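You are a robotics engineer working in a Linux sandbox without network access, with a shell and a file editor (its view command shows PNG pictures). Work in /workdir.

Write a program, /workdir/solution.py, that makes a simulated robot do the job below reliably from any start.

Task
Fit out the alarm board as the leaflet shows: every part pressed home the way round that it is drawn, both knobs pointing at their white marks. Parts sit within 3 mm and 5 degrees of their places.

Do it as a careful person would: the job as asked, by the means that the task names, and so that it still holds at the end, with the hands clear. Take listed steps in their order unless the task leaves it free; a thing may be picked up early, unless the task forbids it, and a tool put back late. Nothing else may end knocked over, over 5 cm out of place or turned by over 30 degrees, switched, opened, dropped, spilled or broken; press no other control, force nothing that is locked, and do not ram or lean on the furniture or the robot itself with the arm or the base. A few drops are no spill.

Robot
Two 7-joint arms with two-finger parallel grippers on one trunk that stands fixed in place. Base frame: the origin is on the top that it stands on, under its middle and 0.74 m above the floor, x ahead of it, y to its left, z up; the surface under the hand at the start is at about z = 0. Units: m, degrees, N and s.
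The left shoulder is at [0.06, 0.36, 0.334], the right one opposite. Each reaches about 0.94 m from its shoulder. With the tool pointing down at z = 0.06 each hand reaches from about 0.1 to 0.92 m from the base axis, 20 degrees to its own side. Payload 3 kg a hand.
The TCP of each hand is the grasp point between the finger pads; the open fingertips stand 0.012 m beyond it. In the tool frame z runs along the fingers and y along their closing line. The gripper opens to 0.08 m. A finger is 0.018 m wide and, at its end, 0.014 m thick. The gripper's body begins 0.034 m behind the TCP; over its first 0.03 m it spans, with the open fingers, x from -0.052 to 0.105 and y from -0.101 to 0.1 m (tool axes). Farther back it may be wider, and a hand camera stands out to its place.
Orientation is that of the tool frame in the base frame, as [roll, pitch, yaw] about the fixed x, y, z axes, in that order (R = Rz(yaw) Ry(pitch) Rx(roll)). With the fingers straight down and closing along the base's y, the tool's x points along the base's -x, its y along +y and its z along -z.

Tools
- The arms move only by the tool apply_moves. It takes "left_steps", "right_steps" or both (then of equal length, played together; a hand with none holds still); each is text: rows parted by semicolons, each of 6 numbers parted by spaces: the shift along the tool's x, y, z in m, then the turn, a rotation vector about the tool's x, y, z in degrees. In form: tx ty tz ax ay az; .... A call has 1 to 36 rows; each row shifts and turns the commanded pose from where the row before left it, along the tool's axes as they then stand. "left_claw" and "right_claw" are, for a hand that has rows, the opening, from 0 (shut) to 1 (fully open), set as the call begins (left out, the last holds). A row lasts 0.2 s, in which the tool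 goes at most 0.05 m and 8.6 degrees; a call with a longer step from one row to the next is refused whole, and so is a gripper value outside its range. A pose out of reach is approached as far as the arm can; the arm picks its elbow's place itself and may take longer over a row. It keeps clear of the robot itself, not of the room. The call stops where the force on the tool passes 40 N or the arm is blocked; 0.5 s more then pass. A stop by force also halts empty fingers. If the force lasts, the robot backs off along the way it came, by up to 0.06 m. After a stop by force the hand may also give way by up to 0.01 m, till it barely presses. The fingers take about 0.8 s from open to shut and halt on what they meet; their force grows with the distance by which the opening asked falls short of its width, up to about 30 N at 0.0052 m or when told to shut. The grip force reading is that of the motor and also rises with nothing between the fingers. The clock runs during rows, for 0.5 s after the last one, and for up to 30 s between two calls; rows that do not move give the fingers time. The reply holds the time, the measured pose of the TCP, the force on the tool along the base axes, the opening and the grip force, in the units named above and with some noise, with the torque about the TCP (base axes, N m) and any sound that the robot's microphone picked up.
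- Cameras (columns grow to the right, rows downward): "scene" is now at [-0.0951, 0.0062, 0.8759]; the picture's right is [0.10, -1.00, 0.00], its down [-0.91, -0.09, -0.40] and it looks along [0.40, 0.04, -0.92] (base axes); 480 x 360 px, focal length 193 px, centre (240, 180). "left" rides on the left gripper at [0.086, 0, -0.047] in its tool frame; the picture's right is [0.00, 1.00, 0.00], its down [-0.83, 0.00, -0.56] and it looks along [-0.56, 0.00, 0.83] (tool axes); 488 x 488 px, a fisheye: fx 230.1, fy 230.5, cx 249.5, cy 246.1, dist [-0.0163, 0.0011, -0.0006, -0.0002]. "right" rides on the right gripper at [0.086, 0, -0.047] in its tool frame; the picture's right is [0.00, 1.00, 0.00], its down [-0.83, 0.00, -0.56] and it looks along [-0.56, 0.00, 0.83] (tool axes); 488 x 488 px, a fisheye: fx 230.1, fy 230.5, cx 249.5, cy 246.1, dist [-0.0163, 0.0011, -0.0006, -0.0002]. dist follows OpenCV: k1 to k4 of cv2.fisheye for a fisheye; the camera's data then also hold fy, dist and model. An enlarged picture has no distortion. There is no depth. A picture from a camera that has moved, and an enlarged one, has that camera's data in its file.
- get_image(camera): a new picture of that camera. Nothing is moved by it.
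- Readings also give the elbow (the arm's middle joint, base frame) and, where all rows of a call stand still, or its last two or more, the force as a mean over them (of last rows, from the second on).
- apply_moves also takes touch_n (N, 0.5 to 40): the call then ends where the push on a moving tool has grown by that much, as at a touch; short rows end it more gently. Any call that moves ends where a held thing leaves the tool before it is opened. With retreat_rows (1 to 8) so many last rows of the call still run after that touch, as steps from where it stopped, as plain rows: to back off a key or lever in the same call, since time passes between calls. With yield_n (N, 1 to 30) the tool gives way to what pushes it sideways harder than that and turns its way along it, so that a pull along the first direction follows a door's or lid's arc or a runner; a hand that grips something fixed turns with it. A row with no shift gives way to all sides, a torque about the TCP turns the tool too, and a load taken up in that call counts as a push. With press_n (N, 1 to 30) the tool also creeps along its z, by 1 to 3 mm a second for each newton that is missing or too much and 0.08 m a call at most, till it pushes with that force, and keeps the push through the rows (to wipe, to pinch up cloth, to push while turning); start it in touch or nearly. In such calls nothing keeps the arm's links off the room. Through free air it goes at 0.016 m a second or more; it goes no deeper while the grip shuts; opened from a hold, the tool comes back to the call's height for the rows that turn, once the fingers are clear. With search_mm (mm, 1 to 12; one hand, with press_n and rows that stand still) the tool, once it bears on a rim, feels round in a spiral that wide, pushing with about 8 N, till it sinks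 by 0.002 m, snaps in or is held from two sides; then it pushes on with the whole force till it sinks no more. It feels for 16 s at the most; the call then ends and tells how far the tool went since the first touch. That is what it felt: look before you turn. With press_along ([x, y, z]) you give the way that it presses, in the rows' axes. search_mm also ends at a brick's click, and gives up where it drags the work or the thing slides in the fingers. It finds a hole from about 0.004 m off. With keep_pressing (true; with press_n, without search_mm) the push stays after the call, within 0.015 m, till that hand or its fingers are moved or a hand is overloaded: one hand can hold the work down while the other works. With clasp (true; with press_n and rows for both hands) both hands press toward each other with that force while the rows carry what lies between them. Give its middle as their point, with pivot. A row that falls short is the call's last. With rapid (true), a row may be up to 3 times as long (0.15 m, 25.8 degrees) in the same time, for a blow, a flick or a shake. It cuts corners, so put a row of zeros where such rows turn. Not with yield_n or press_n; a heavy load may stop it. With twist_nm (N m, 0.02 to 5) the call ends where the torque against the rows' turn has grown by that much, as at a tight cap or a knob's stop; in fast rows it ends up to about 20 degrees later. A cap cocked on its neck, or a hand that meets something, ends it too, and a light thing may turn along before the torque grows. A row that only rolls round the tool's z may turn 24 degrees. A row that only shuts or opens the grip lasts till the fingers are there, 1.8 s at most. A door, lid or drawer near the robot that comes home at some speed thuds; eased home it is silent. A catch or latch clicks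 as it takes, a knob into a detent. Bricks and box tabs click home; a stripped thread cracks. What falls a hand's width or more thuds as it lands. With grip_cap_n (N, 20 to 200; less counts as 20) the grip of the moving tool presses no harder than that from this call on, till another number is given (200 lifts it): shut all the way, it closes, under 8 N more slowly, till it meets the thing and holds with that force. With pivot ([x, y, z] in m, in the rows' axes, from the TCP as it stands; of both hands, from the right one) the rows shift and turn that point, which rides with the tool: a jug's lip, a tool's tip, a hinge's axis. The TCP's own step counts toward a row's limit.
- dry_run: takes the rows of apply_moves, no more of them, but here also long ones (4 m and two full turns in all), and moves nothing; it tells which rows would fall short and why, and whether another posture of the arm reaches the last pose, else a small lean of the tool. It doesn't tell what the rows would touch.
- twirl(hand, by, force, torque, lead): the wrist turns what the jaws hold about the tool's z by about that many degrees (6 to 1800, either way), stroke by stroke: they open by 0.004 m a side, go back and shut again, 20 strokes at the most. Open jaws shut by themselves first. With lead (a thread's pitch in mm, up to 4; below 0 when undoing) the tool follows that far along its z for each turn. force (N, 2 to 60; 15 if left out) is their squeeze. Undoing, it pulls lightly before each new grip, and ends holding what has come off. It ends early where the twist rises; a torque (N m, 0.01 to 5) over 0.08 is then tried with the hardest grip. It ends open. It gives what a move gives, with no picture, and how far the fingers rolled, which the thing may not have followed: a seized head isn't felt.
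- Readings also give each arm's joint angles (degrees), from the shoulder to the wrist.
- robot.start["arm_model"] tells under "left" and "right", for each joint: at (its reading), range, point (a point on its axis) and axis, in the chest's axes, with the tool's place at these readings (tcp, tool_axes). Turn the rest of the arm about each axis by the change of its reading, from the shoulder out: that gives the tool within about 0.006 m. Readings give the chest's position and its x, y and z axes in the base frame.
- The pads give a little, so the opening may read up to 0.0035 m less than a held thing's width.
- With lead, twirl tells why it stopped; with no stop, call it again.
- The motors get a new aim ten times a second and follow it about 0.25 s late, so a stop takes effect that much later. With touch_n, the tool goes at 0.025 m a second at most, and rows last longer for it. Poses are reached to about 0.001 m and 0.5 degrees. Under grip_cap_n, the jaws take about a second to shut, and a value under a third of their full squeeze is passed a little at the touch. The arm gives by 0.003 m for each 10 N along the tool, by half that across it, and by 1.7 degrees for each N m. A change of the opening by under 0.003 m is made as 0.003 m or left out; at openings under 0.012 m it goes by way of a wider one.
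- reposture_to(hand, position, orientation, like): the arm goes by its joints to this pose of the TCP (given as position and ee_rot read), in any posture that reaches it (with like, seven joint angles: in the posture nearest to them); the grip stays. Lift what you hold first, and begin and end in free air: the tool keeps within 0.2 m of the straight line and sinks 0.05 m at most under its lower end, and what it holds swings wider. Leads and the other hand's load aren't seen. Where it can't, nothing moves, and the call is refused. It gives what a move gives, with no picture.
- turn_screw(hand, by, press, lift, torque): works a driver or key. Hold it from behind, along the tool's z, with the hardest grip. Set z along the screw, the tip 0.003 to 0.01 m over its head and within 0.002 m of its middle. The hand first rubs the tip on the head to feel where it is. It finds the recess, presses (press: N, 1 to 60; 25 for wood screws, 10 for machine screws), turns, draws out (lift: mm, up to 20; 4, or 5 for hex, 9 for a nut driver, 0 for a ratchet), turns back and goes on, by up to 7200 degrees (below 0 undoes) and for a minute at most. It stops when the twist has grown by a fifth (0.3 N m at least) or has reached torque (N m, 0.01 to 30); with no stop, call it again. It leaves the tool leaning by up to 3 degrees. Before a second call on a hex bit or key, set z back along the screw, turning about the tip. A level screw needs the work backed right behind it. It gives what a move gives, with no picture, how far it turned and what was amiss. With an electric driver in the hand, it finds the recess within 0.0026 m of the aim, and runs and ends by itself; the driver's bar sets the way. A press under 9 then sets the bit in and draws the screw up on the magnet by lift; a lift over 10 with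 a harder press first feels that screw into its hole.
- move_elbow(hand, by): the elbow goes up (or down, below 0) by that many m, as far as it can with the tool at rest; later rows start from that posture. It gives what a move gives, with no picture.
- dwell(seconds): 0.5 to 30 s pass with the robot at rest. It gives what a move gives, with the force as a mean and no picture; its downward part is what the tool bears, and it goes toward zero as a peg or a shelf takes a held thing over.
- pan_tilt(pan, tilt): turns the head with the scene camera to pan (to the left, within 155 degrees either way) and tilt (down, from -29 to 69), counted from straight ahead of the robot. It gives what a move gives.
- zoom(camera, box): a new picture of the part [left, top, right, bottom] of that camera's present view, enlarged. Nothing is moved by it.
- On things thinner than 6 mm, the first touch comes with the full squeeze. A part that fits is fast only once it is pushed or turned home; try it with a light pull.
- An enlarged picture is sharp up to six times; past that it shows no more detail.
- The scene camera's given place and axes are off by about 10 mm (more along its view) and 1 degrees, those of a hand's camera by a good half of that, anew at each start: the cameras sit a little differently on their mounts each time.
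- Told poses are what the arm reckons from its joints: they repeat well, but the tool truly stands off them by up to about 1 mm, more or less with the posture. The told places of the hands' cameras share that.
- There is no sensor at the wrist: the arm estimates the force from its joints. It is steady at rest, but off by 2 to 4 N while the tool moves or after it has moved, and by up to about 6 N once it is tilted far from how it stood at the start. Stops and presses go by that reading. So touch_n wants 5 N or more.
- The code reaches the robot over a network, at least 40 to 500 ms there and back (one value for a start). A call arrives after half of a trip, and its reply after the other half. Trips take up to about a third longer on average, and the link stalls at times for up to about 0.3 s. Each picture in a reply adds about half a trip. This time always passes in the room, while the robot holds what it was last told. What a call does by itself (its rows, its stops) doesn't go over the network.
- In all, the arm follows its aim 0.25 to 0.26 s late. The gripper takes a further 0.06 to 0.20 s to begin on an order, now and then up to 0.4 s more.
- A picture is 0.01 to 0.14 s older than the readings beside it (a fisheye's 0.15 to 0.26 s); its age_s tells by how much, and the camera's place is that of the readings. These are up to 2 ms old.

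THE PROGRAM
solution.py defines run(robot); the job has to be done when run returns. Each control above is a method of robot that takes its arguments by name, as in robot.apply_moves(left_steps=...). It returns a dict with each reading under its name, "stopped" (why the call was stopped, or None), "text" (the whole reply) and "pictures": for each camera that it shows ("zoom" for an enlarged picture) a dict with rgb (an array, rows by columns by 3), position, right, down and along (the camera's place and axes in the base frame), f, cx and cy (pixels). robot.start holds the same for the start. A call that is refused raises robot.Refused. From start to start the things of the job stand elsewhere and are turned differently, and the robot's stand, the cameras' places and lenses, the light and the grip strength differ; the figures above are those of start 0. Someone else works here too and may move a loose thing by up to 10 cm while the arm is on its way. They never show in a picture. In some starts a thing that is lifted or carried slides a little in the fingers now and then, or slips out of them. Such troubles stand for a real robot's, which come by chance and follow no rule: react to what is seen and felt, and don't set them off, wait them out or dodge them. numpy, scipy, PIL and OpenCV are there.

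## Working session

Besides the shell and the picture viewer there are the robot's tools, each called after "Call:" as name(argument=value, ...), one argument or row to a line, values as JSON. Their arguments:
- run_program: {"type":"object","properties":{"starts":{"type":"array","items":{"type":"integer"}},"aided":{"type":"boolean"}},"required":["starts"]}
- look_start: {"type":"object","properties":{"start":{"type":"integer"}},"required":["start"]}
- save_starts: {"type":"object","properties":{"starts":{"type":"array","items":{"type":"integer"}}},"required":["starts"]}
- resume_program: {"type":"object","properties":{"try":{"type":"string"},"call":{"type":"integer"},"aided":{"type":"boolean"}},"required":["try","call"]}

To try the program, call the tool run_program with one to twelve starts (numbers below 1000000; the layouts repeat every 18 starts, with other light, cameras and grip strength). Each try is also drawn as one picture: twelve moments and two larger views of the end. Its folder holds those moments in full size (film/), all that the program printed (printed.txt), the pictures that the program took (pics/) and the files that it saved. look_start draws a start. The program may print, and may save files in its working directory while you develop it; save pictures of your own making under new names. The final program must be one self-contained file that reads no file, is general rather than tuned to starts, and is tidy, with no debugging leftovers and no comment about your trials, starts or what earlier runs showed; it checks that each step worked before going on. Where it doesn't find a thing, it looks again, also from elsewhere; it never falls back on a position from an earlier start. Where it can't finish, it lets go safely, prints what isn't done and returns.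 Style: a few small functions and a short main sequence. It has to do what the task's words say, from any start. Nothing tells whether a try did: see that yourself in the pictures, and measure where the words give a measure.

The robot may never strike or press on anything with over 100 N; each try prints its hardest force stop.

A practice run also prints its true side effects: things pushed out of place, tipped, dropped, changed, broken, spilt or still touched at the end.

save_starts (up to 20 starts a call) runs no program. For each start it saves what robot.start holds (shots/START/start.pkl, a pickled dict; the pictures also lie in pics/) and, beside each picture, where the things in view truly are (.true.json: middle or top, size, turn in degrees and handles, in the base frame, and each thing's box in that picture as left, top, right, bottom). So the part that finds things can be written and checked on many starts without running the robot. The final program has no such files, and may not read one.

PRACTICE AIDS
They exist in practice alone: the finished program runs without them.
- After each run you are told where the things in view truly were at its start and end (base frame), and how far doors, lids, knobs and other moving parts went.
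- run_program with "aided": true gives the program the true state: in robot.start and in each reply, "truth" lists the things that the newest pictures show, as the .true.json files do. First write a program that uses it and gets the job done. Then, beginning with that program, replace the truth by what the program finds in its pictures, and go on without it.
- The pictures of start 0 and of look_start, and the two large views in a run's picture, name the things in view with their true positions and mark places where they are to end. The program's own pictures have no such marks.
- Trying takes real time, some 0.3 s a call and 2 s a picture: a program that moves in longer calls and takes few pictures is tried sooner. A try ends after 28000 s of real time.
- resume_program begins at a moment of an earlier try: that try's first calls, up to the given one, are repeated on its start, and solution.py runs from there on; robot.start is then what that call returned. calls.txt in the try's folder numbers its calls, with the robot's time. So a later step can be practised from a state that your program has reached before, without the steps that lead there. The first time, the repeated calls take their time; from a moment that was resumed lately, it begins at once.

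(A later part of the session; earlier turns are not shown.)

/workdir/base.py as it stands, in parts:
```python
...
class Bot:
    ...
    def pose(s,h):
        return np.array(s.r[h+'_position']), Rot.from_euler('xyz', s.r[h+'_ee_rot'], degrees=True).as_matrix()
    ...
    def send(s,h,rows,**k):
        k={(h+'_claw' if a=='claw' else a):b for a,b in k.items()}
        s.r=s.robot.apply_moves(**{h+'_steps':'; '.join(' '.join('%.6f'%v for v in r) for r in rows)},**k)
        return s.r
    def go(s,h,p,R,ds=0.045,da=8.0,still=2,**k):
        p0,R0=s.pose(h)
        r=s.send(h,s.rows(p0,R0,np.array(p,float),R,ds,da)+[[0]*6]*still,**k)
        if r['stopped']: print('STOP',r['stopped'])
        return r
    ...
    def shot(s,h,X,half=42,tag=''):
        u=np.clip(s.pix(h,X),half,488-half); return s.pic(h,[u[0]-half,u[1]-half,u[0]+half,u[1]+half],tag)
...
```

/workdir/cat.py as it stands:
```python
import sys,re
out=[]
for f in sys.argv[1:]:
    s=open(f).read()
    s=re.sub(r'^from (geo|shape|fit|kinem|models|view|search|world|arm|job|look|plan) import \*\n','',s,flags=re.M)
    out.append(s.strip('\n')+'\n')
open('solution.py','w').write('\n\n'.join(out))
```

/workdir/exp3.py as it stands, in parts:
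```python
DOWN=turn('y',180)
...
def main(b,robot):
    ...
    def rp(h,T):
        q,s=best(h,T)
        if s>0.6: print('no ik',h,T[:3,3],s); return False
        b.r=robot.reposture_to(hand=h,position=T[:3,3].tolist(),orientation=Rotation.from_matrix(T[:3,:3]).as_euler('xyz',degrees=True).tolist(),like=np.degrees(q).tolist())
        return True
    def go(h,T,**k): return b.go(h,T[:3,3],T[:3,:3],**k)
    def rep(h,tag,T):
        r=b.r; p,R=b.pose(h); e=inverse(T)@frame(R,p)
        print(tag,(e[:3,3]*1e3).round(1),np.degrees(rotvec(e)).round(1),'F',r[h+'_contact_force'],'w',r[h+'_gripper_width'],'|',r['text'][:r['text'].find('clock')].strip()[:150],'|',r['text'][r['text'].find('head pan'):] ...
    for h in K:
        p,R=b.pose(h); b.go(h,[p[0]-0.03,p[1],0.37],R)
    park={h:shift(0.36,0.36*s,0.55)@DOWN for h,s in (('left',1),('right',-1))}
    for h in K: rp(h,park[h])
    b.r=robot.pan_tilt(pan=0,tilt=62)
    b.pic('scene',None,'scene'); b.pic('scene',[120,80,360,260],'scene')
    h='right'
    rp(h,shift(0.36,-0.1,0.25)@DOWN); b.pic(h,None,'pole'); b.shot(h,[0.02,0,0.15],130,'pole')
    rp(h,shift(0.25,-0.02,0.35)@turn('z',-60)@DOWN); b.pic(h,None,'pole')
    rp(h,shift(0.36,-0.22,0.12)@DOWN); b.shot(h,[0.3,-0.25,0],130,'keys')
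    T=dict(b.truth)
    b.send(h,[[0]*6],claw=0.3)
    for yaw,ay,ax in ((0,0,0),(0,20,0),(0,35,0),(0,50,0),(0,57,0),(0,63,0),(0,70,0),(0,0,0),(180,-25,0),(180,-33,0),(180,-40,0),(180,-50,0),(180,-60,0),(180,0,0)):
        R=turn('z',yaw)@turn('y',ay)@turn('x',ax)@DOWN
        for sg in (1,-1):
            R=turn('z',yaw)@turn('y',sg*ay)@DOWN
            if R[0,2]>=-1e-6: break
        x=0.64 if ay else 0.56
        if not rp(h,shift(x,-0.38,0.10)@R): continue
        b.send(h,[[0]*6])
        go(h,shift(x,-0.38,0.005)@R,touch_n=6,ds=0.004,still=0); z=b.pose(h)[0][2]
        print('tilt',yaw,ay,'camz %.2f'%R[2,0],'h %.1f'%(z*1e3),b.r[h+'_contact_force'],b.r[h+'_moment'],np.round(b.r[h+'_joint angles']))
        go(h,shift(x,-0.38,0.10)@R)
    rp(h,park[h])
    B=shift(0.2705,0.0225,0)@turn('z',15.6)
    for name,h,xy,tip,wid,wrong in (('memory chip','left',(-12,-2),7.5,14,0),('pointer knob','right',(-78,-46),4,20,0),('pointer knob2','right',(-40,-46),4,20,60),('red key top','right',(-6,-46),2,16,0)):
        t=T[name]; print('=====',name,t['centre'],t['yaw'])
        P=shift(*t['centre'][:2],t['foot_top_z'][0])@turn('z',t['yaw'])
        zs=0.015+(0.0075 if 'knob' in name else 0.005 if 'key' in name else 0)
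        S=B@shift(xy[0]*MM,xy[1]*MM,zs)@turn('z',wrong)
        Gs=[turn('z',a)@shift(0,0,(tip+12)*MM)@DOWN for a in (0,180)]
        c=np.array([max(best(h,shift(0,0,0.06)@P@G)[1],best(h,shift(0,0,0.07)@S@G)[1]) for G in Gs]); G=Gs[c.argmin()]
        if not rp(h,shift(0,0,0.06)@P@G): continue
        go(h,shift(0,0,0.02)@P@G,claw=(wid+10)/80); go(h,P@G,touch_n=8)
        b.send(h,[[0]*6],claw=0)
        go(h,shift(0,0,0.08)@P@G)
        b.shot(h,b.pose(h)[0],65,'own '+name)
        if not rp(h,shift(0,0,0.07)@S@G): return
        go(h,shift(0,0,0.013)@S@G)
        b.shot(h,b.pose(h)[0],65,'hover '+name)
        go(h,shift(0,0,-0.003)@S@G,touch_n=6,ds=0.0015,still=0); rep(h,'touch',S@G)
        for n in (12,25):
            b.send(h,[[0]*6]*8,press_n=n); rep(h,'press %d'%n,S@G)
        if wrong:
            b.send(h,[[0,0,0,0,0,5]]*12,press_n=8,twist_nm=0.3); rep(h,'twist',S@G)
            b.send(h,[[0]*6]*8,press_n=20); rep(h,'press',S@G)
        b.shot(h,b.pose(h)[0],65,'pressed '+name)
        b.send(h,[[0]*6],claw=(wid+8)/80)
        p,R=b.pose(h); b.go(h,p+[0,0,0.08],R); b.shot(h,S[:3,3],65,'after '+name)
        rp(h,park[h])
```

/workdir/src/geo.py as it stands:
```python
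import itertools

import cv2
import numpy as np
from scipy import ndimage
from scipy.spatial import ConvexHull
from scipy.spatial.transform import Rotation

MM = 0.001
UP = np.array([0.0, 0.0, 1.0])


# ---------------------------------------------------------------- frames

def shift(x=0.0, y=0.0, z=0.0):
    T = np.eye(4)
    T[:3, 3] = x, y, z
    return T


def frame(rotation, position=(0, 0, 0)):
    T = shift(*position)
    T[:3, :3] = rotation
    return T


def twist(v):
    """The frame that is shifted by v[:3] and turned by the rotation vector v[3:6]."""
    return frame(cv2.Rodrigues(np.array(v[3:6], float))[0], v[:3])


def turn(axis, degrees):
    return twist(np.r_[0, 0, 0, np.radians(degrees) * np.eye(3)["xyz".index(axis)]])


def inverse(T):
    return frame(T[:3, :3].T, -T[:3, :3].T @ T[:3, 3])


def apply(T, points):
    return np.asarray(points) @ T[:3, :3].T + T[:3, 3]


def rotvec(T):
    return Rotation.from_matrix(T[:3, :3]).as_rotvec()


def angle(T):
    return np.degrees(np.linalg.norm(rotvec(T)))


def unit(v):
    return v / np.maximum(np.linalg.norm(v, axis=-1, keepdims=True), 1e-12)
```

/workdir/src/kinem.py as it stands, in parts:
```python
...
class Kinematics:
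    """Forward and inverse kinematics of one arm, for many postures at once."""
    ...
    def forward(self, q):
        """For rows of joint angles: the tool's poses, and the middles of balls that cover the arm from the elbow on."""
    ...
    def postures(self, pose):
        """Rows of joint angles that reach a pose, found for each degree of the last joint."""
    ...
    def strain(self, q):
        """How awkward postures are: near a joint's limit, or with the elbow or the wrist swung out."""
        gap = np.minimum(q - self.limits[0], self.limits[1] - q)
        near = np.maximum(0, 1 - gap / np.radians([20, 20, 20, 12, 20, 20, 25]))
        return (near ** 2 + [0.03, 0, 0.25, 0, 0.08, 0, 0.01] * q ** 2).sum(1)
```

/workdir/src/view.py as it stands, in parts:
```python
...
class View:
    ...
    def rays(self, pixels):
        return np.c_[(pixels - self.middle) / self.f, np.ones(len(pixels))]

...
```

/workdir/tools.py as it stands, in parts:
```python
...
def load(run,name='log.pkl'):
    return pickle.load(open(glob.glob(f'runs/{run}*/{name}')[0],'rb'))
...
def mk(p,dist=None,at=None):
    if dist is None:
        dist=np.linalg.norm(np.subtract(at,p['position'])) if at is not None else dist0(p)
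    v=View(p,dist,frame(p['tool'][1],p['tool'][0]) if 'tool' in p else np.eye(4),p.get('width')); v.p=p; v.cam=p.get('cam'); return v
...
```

```bash
cd /workdir && python3 - <<'E'
s=open('exp3.py').read()
a=s.index("    rp(h,shift(0.36,-0.1,0.25)@DOWN)"); c=s.index("    rp(h,park[h])\n    B=")
s=s[:a]+'''    rp(h,shift(0.36,-0.22,0.12)@DOWN); b.shot(h,[0.3,-0.25,0],130,'keys')
    T=dict(b.truth)
    b.send(h,[[0]*6],claw=0.3)
    rp(h,shift(0.5,-0.45,0.25)@DOWN)
    for yaw,tilts in ((-90,(35,42,52,62)),(90,(52,58,64,72))):
      for ay in tilts:
        R=turn('x',-ay)@turn('z',yaw)@DOWN; z0=0.03+max(0,ay-30)*(0.0016 if R[2,0]<0 else 0.0005)
        if not rp(h,shift(0.57,-0.54,z0)@R): continue
        b.send(h,[[0]*6])
        n=min(35,int((z0-0.008)/0.0015)); go(h,shift(0.57,-0.54,z0-n*0.0015)@R,touch_n=6,ds=0.00151,still=0); z=b.pose(h)[0][2]
        print('tilt',yaw,ay,'camz %.2f'%R[2,0],'h %.1f'%(z*1e3),'from',z0,b.r[h+'_contact_force'],np.round(b.r[h+'_joint angles']))
        go(h,shift(0.57,-0.54,0.10)@R)
      rp(h,shift(0.5,-0.45,0.25)@DOWN)
'''+s[c:]
s=s.replace("(('memory chip','left',(-12,-2),7.5,14,0),('pointer knob','right',(-78,-46),4,20,0),('pointer knob2','right',(-40,-46),4,20,60),('red key top','right',(-6,-46),2,16,0))","(('memory chip','right',(-12,-2),7.5,14,0),('red key top','left',(-6,-46),2,16,0),('yellow key top','left',(24,-46),2,16,90))").replace("if wrong:","if 0:").replace("if s>0.6","if s>0.9")
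s=s.replace("[:150],'|',r['text'][r['text'].find('head pan'):].split('\\n',1)[1:],{k:r[k] for k in r if k not in robot.start and k!='truth'})","[:150],r.get('heard'))")
s=s.replace("shift(0,0,0.07)@S@G","shift(0,0,0.05)@S@G")
open('exp4.py','w').write(s)
E
sed -i "s/print('STOP',r\['stopped'\])/print('STOP',r['stopped'][:12],r['stopped'][32:75])/" base.py; python3 cat.py src/geo.py src/kinem.py base.py exp4.py
python3 - <<'E'
from tools import *
from kinem import *
s=pickle.load(open('shots/0/start.pkl','rb')); DOWN=turn('y',180); K=Kinematics(s,'right')
for yaw,tilts in ((-90,(35,42,52,62)),(90,(52,58,64,72))):
    for ay in tilts:
        R=turn('x',-ay)@turn('z',yaw)@DOWN; q=K.postures(shift(0.57,-0.54,0.04)@R); c=K.strain(q); i=c.argmin(); F,b=K.forward(q[i:i+1]); print(yaw,ay,R[2,0].round(2),np.degrees(q[i]).round(),c[i].round(2),b[0].min(0),b[0].max(0))
v=mk(load('011')[1]); print([ (v.pose[:3,3]+ (lambda d:-d*v.pose[2,3]/d[2])(v.pose[:3,:3]@v.rays(np.array([u],float))[0])) for u in ((470,110),(455,97),(250,312),(250,355))])
E
```

```text
-90 35 -0.57 [ 40.  48. -50. 131.  -2.  14.  94.] 0.23 [ 0.3  -0.49  0.11] [ 0.57 -0.18  0.54]
-90 42 -0.67 [ 49.  56. -54. 131.   4.  15.  94.] 0.27 [ 0.29 -0.49  0.1 ] [ 0.57 -0.14  0.51]
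-90 52 -0.79 [ 58.  69. -59. 129.  13.  19.  94.] 0.32 [ 0.27 -0.48  0.09] [ 0.57 -0.1   0.45]
-90 62 -0.88 [ 65.  81. -61. 127.  17.  24.  97.] 0.38 [ 0.24 -0.47  0.08] [ 0.57 -0.08  0.39]
90 52 0.79 [  0.  34.  -9. 123. -76.  49. -30.] 0.15 [ 0.3  -0.48  0.09] [ 0.58 -0.31  0.55]
90 58 0.85 [  5.  37. -11. 122. -77.  53. -27.] 0.16 [ 0.31 -0.47  0.08] [ 0.58 -0.29  0.55]
90 64 0.9 [  4.  38.  -7. 121. -80.  61. -24.] 0.16 [ 0.32 -0.47  0.07] [ 0.59 -0.29  0.54]
90 72 0.95 [  4.  42.  -5. 119. -82.  70. -21.] 0.17 [ 0.33 -0.46  0.06] [ 0.59 -0.29  0.52]
[array([ 0.68, -0.68,  0.  ]), array([ 0.73, -0.65,  0.  ]), array([ 0.1 , -0.02,  0.  ]), array([ 0.01, -0.02,  0.  ])]
```

```bash
cd /workdir && python3 - <<'E'
from tools import *
from kinem import *
s=pickle.load(open('shots/0/start.pkl','rb')); DOWN=turn('y',180); K=Kinematics(s,'right')
for yaw,tilts in ((-90,(35,42,52,62)),):
    for ay in tilts:
        R=turn('x',-ay)@turn('z',yaw)@DOWN; q=K.postures(shift(0.57,-0.54,0.04)@R); c=K.strain(q); i=c.argmin(); F,b=K.forward(q[i:i+1]); print(ay,b[0][[0,1,4,5,6,7]].ravel())
E
```

```text
35 [ 0.31 -0.28  0.54  0.3  -0.18  0.47  0.43 -0.42  0.34  0.43 -0.32  0.27  0.49 -0.48  0.25  0.48 -0.38  0.18]
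42 [ 0.31 -0.23  0.51  0.29 -0.14  0.43  0.43 -0.38  0.32  0.42 -0.3   0.24  0.49 -0.45  0.24  0.48 -0.36  0.16]
52 [ 0.3  -0.17  0.45  0.27 -0.1   0.36  0.43 -0.34  0.29  0.42 -0.27  0.2   0.49 -0.42  0.22  0.48 -0.34  0.13]
62 [ 0.28 -0.12  0.39  0.24 -0.08  0.29  0.42 -0.31  0.26  0.41 -0.26  0.15  0.49 -0.39  0.2   0.48 -0.33  0.09]
```

Call:
run_program(
  starts=[0],
  aided=true,
)

```text
start 0: the program crashed; ended at 113 s after 64 calls; force stops 1, the hardest at 40 N; side effects: none; picture: runs/012_start0/film.png
truly, at the start (base frame, m): alarm board middle [0.271, 0.023, 0.016], turned 16.0 degrees; memory chip middle [0.337, 0.282, 0.011], turned 8.0 degrees; controller module middle [0.328, 0.233, 0.014], turned -90.0 degrees; blue relay middle [0.31, 0.364, 0.014], turned 30.0 degrees; round siren middle [0.325, -0.199, 0.017], turned -35.0 degrees; display module middle [0.398, 0.256, 0.014], turned -90.0 degrees; motion sensor middle [0.406, -0.139, 0.019], turned 168.0 degrees; smoke sensor middle [0.392, -0.21, 0.017], turned -82.0 degrees; green terminal block middle [0.42, -0.081, 0.008], turned 137.0 degrees; pointer knob middle [0.244, 0.283, 0.013], turned -166.0 degrees; pointer knob middle [0.21, 0.234, 0.013], turned 105.0 degrees; alarm leaflet middle [0.607, 0.057, 0.133], turned -93.0 degrees; beige parts tray middle [0.328, 0.285, 0.007], turned -90.0 degrees; grey parts tray middle [0.349, -0.229, 0.007], turned -90.0 degrees; orange t-shirt middle [0.375, 0.566, 0.007], its own corners (two of the hem, then the upper outer ends) [[0.237, 0.434, 0.011], [0.512, 0.433, 0.011], [0.422, 0.542, 0.005], [0.328, 0.544, 0.005]], the middle of its top edge [0.375, 0.455, 0.006], 44% lying open
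truly, at the end (base frame, m): alarm board middle [0.271, 0.023, 0.016], turned 16.0 degrees; memory chip middle [0.337, 0.282, 0.011], turned 8.0 degrees; controller module middle [0.328, 0.234, 0.014], turned -90.0 degrees; blue relay middle [0.31, 0.364, 0.014], turned 30.0 degrees; round siren middle [0.325, -0.199, 0.017], turned -35.0 degrees; display module middle [0.398, 0.256, 0.014], turned -90.0 degrees; motion sensor middle [0.406, -0.139, 0.019], turned 168.0 degrees; smoke sensor middle [0.392, -0.21, 0.017], turned -82.0 degrees; green terminal block middle [0.42, -0.081, 0.008], turned 137.0 degrees; pointer knob middle [0.244, 0.283, 0.013], turned -166.0 degrees; pointer knob middle [0.21, 0.234, 0.013], turned 105.0 degrees; red key top middle [0.234, -0.319, 0.011], turned -30.0 degrees; yellow key top middle [0.246, -0.274, 0.011], turned -6.0 degrees; green key top middle [0.273, -0.307, 0.011], turned -105.0 degrees
3.]
STOP stopped in r the force on the tool changed by as much as
tilt -90 52 camz -0.79 h 45.0 from 0.06520000000000001 [1.8, 0.0, 3.4] [ 58.  68. -59. 130.  12.  19.  94.]
STOP stopped in r the force on the tool changed by as much as
tilt -90 62 camz -0.88 h 63.2 from 0.0812 [0.6, 1.5, 2.3] [ 66.  79. -63. 129.  17.  24.  95.]
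STOP stopped in r the force on the tool changed by as much as
tilt 90 52 camz 0.79 h 15.0 from 0.040999999999999995 [0.5, 0.9, 1.7] [  0.  38.  -8. 121. -78.  48. -28.]
STOP stopped in r the force on the tool changed by as much as
tilt 90 58 camz 0.85 h 20.7 from 0.044 [1.9, -1.0, 4.2] [  3.  39.  -9. 121. -79.  54. -25.]
STOP stopped in r the force on the tool changed by as much as
tilt 90 64 camz 0.90 h 27.1 from 0.047 [2.4, 0.3, 2.9] [  8.  41. -12. 120. -78.  58. -24.]
STOP stopped in r the force on the tool changed by as much as
tilt 90 72 camz 0.95 h 35.7 from 0.051000000000000004 [0.7, 1.6, 1.8] [  8.  43.  -9. 119. -81.  68. -21.]
===== memory chip [0.337, 0.282, 0.011] 8.0
STOP stopped in r he force on the tool changed by as much as 
STOP stopped in r the force on the tool changed by as much as
touch [ 0.3 -0.3  0. ] [ 0.  -0.1  0.2] F [0.8, -1.1, 2.0] w 0.0 |  None
press 12 [ 0.3 -0.3  0.3] [ 0.  -0.1  0.2] F [-1.2, -4.6, 12.6] w 0.0 |  None
press 25 [ 0.1 -0.2  0.4] [-0.1 -0.2  0.2] F [-3.2, -8.4, 24.2] w 0.0 |  None
===== red key top [0.234, -0.319, 0.011] -30.0
Traceback (most recent call last):
  File "solution.py", line 182, in run
    try: main(b,robot)
         ~~~~^^^^^^^^^
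  File "solution.py", line 228, in main
    if not rp(h,shift(0,0,0.06)@P@G): continue
           ~~^^^^^^^^^^^^^^^^^^^^^^^
  File "solution.py", line 193, in rp
    b.r=robot.reposture_to(hand=h,position=T[:3,3].tolist(),orientation=Rotation.from_matrix(T[:3,:3]).as_euler('xyz',degrees=True).tolist(),like=np.degrees(q).tolist())
        ~~~~~~~~~~~~~~~~~~^^^^^^^^^^^^^^^^^^^^^^^^^^^^^^^^^^^^^^^^^^^^^^^^^^^^^^^^^^^^^^^^^^^^^^^^^^^^^^^^^^^^^^^^^^^^^^^^^^^^^^^^^^^^^^^^^^^^^^^^^^^^^^^^^^^^^^^^^^^^^^^
Refused: it found no way there; nothing moved
```

```bash
cd /workdir && cut -c1-170 runs/012_start0/printed.txt | head -5; python3 - <<'E'
from tools import *
from kinem import *
s=pickle.load(open('shots/0/start.pkl','rb')); DOWN=turn('y',180); K=Kinematics(s,'left')
P=shift(0.234,-0.319,0.005)@turn('z',-30)
for a in (0,180):
    q=K.postures(shift(0,0,0.06)@P@turn('z',a)@shift(0,0,0.014)@DOWN); c=K.strain(q); i=c.argmin(); F,b=K.forward(q[i:i+1]); print(np.degrees(q[i]).round(),c[i],b[0].ravel())
E
```

```text
STOP stopped in r the force on the tool changed by as much as
tilt -90 35 camz -0.57 h 15.6 from 0.038 [0.5, 0.4, 0.7] [ 39.  51. -47. 130.  -0.  13.  94.]
STOP stopped in r the force on the tool changed by as much as
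tilt -90 42 camz -0.67 h 27.1 from 0.0492 [-0.3, 0.8, 3.6] [ 48.  58. -53. 130.   7.  15.  93.]
STOP stopped in r the force on the tool changed by as much as
[72. 45.  4. 90. -4. 45. 48.] 0.056301356490270404 [ 0.08  0.07  0.5   0.2   0.1   0.5   0.11 -0.04  0.43  0.23 -0.01  0.42  0.13 -0.15  0.35  0.25 -0.12  0.35  0.16 -0.25  0.29  0.27 -0.22  0.29  0.23 -0.32  0.16  0.23 -0.32  0.25  0.23 -0.32  0.31]
[  69.   46.    8.   90.   -8.   45. -130.] 0.10115460738238305 [ 0.09  0.08  0.5   0.21  0.11  0.49  0.12 -0.04  0.43  0.23 -0.01  0.42  0.14 -0.15  0.35  0.26 -0.12  0.35  0.16 -0.24  0.29  0.28 -0.22  0.29  0.23 -0.32  0.16  0.23 -0.32  0.25  0.23 -0.32  0.31]
```

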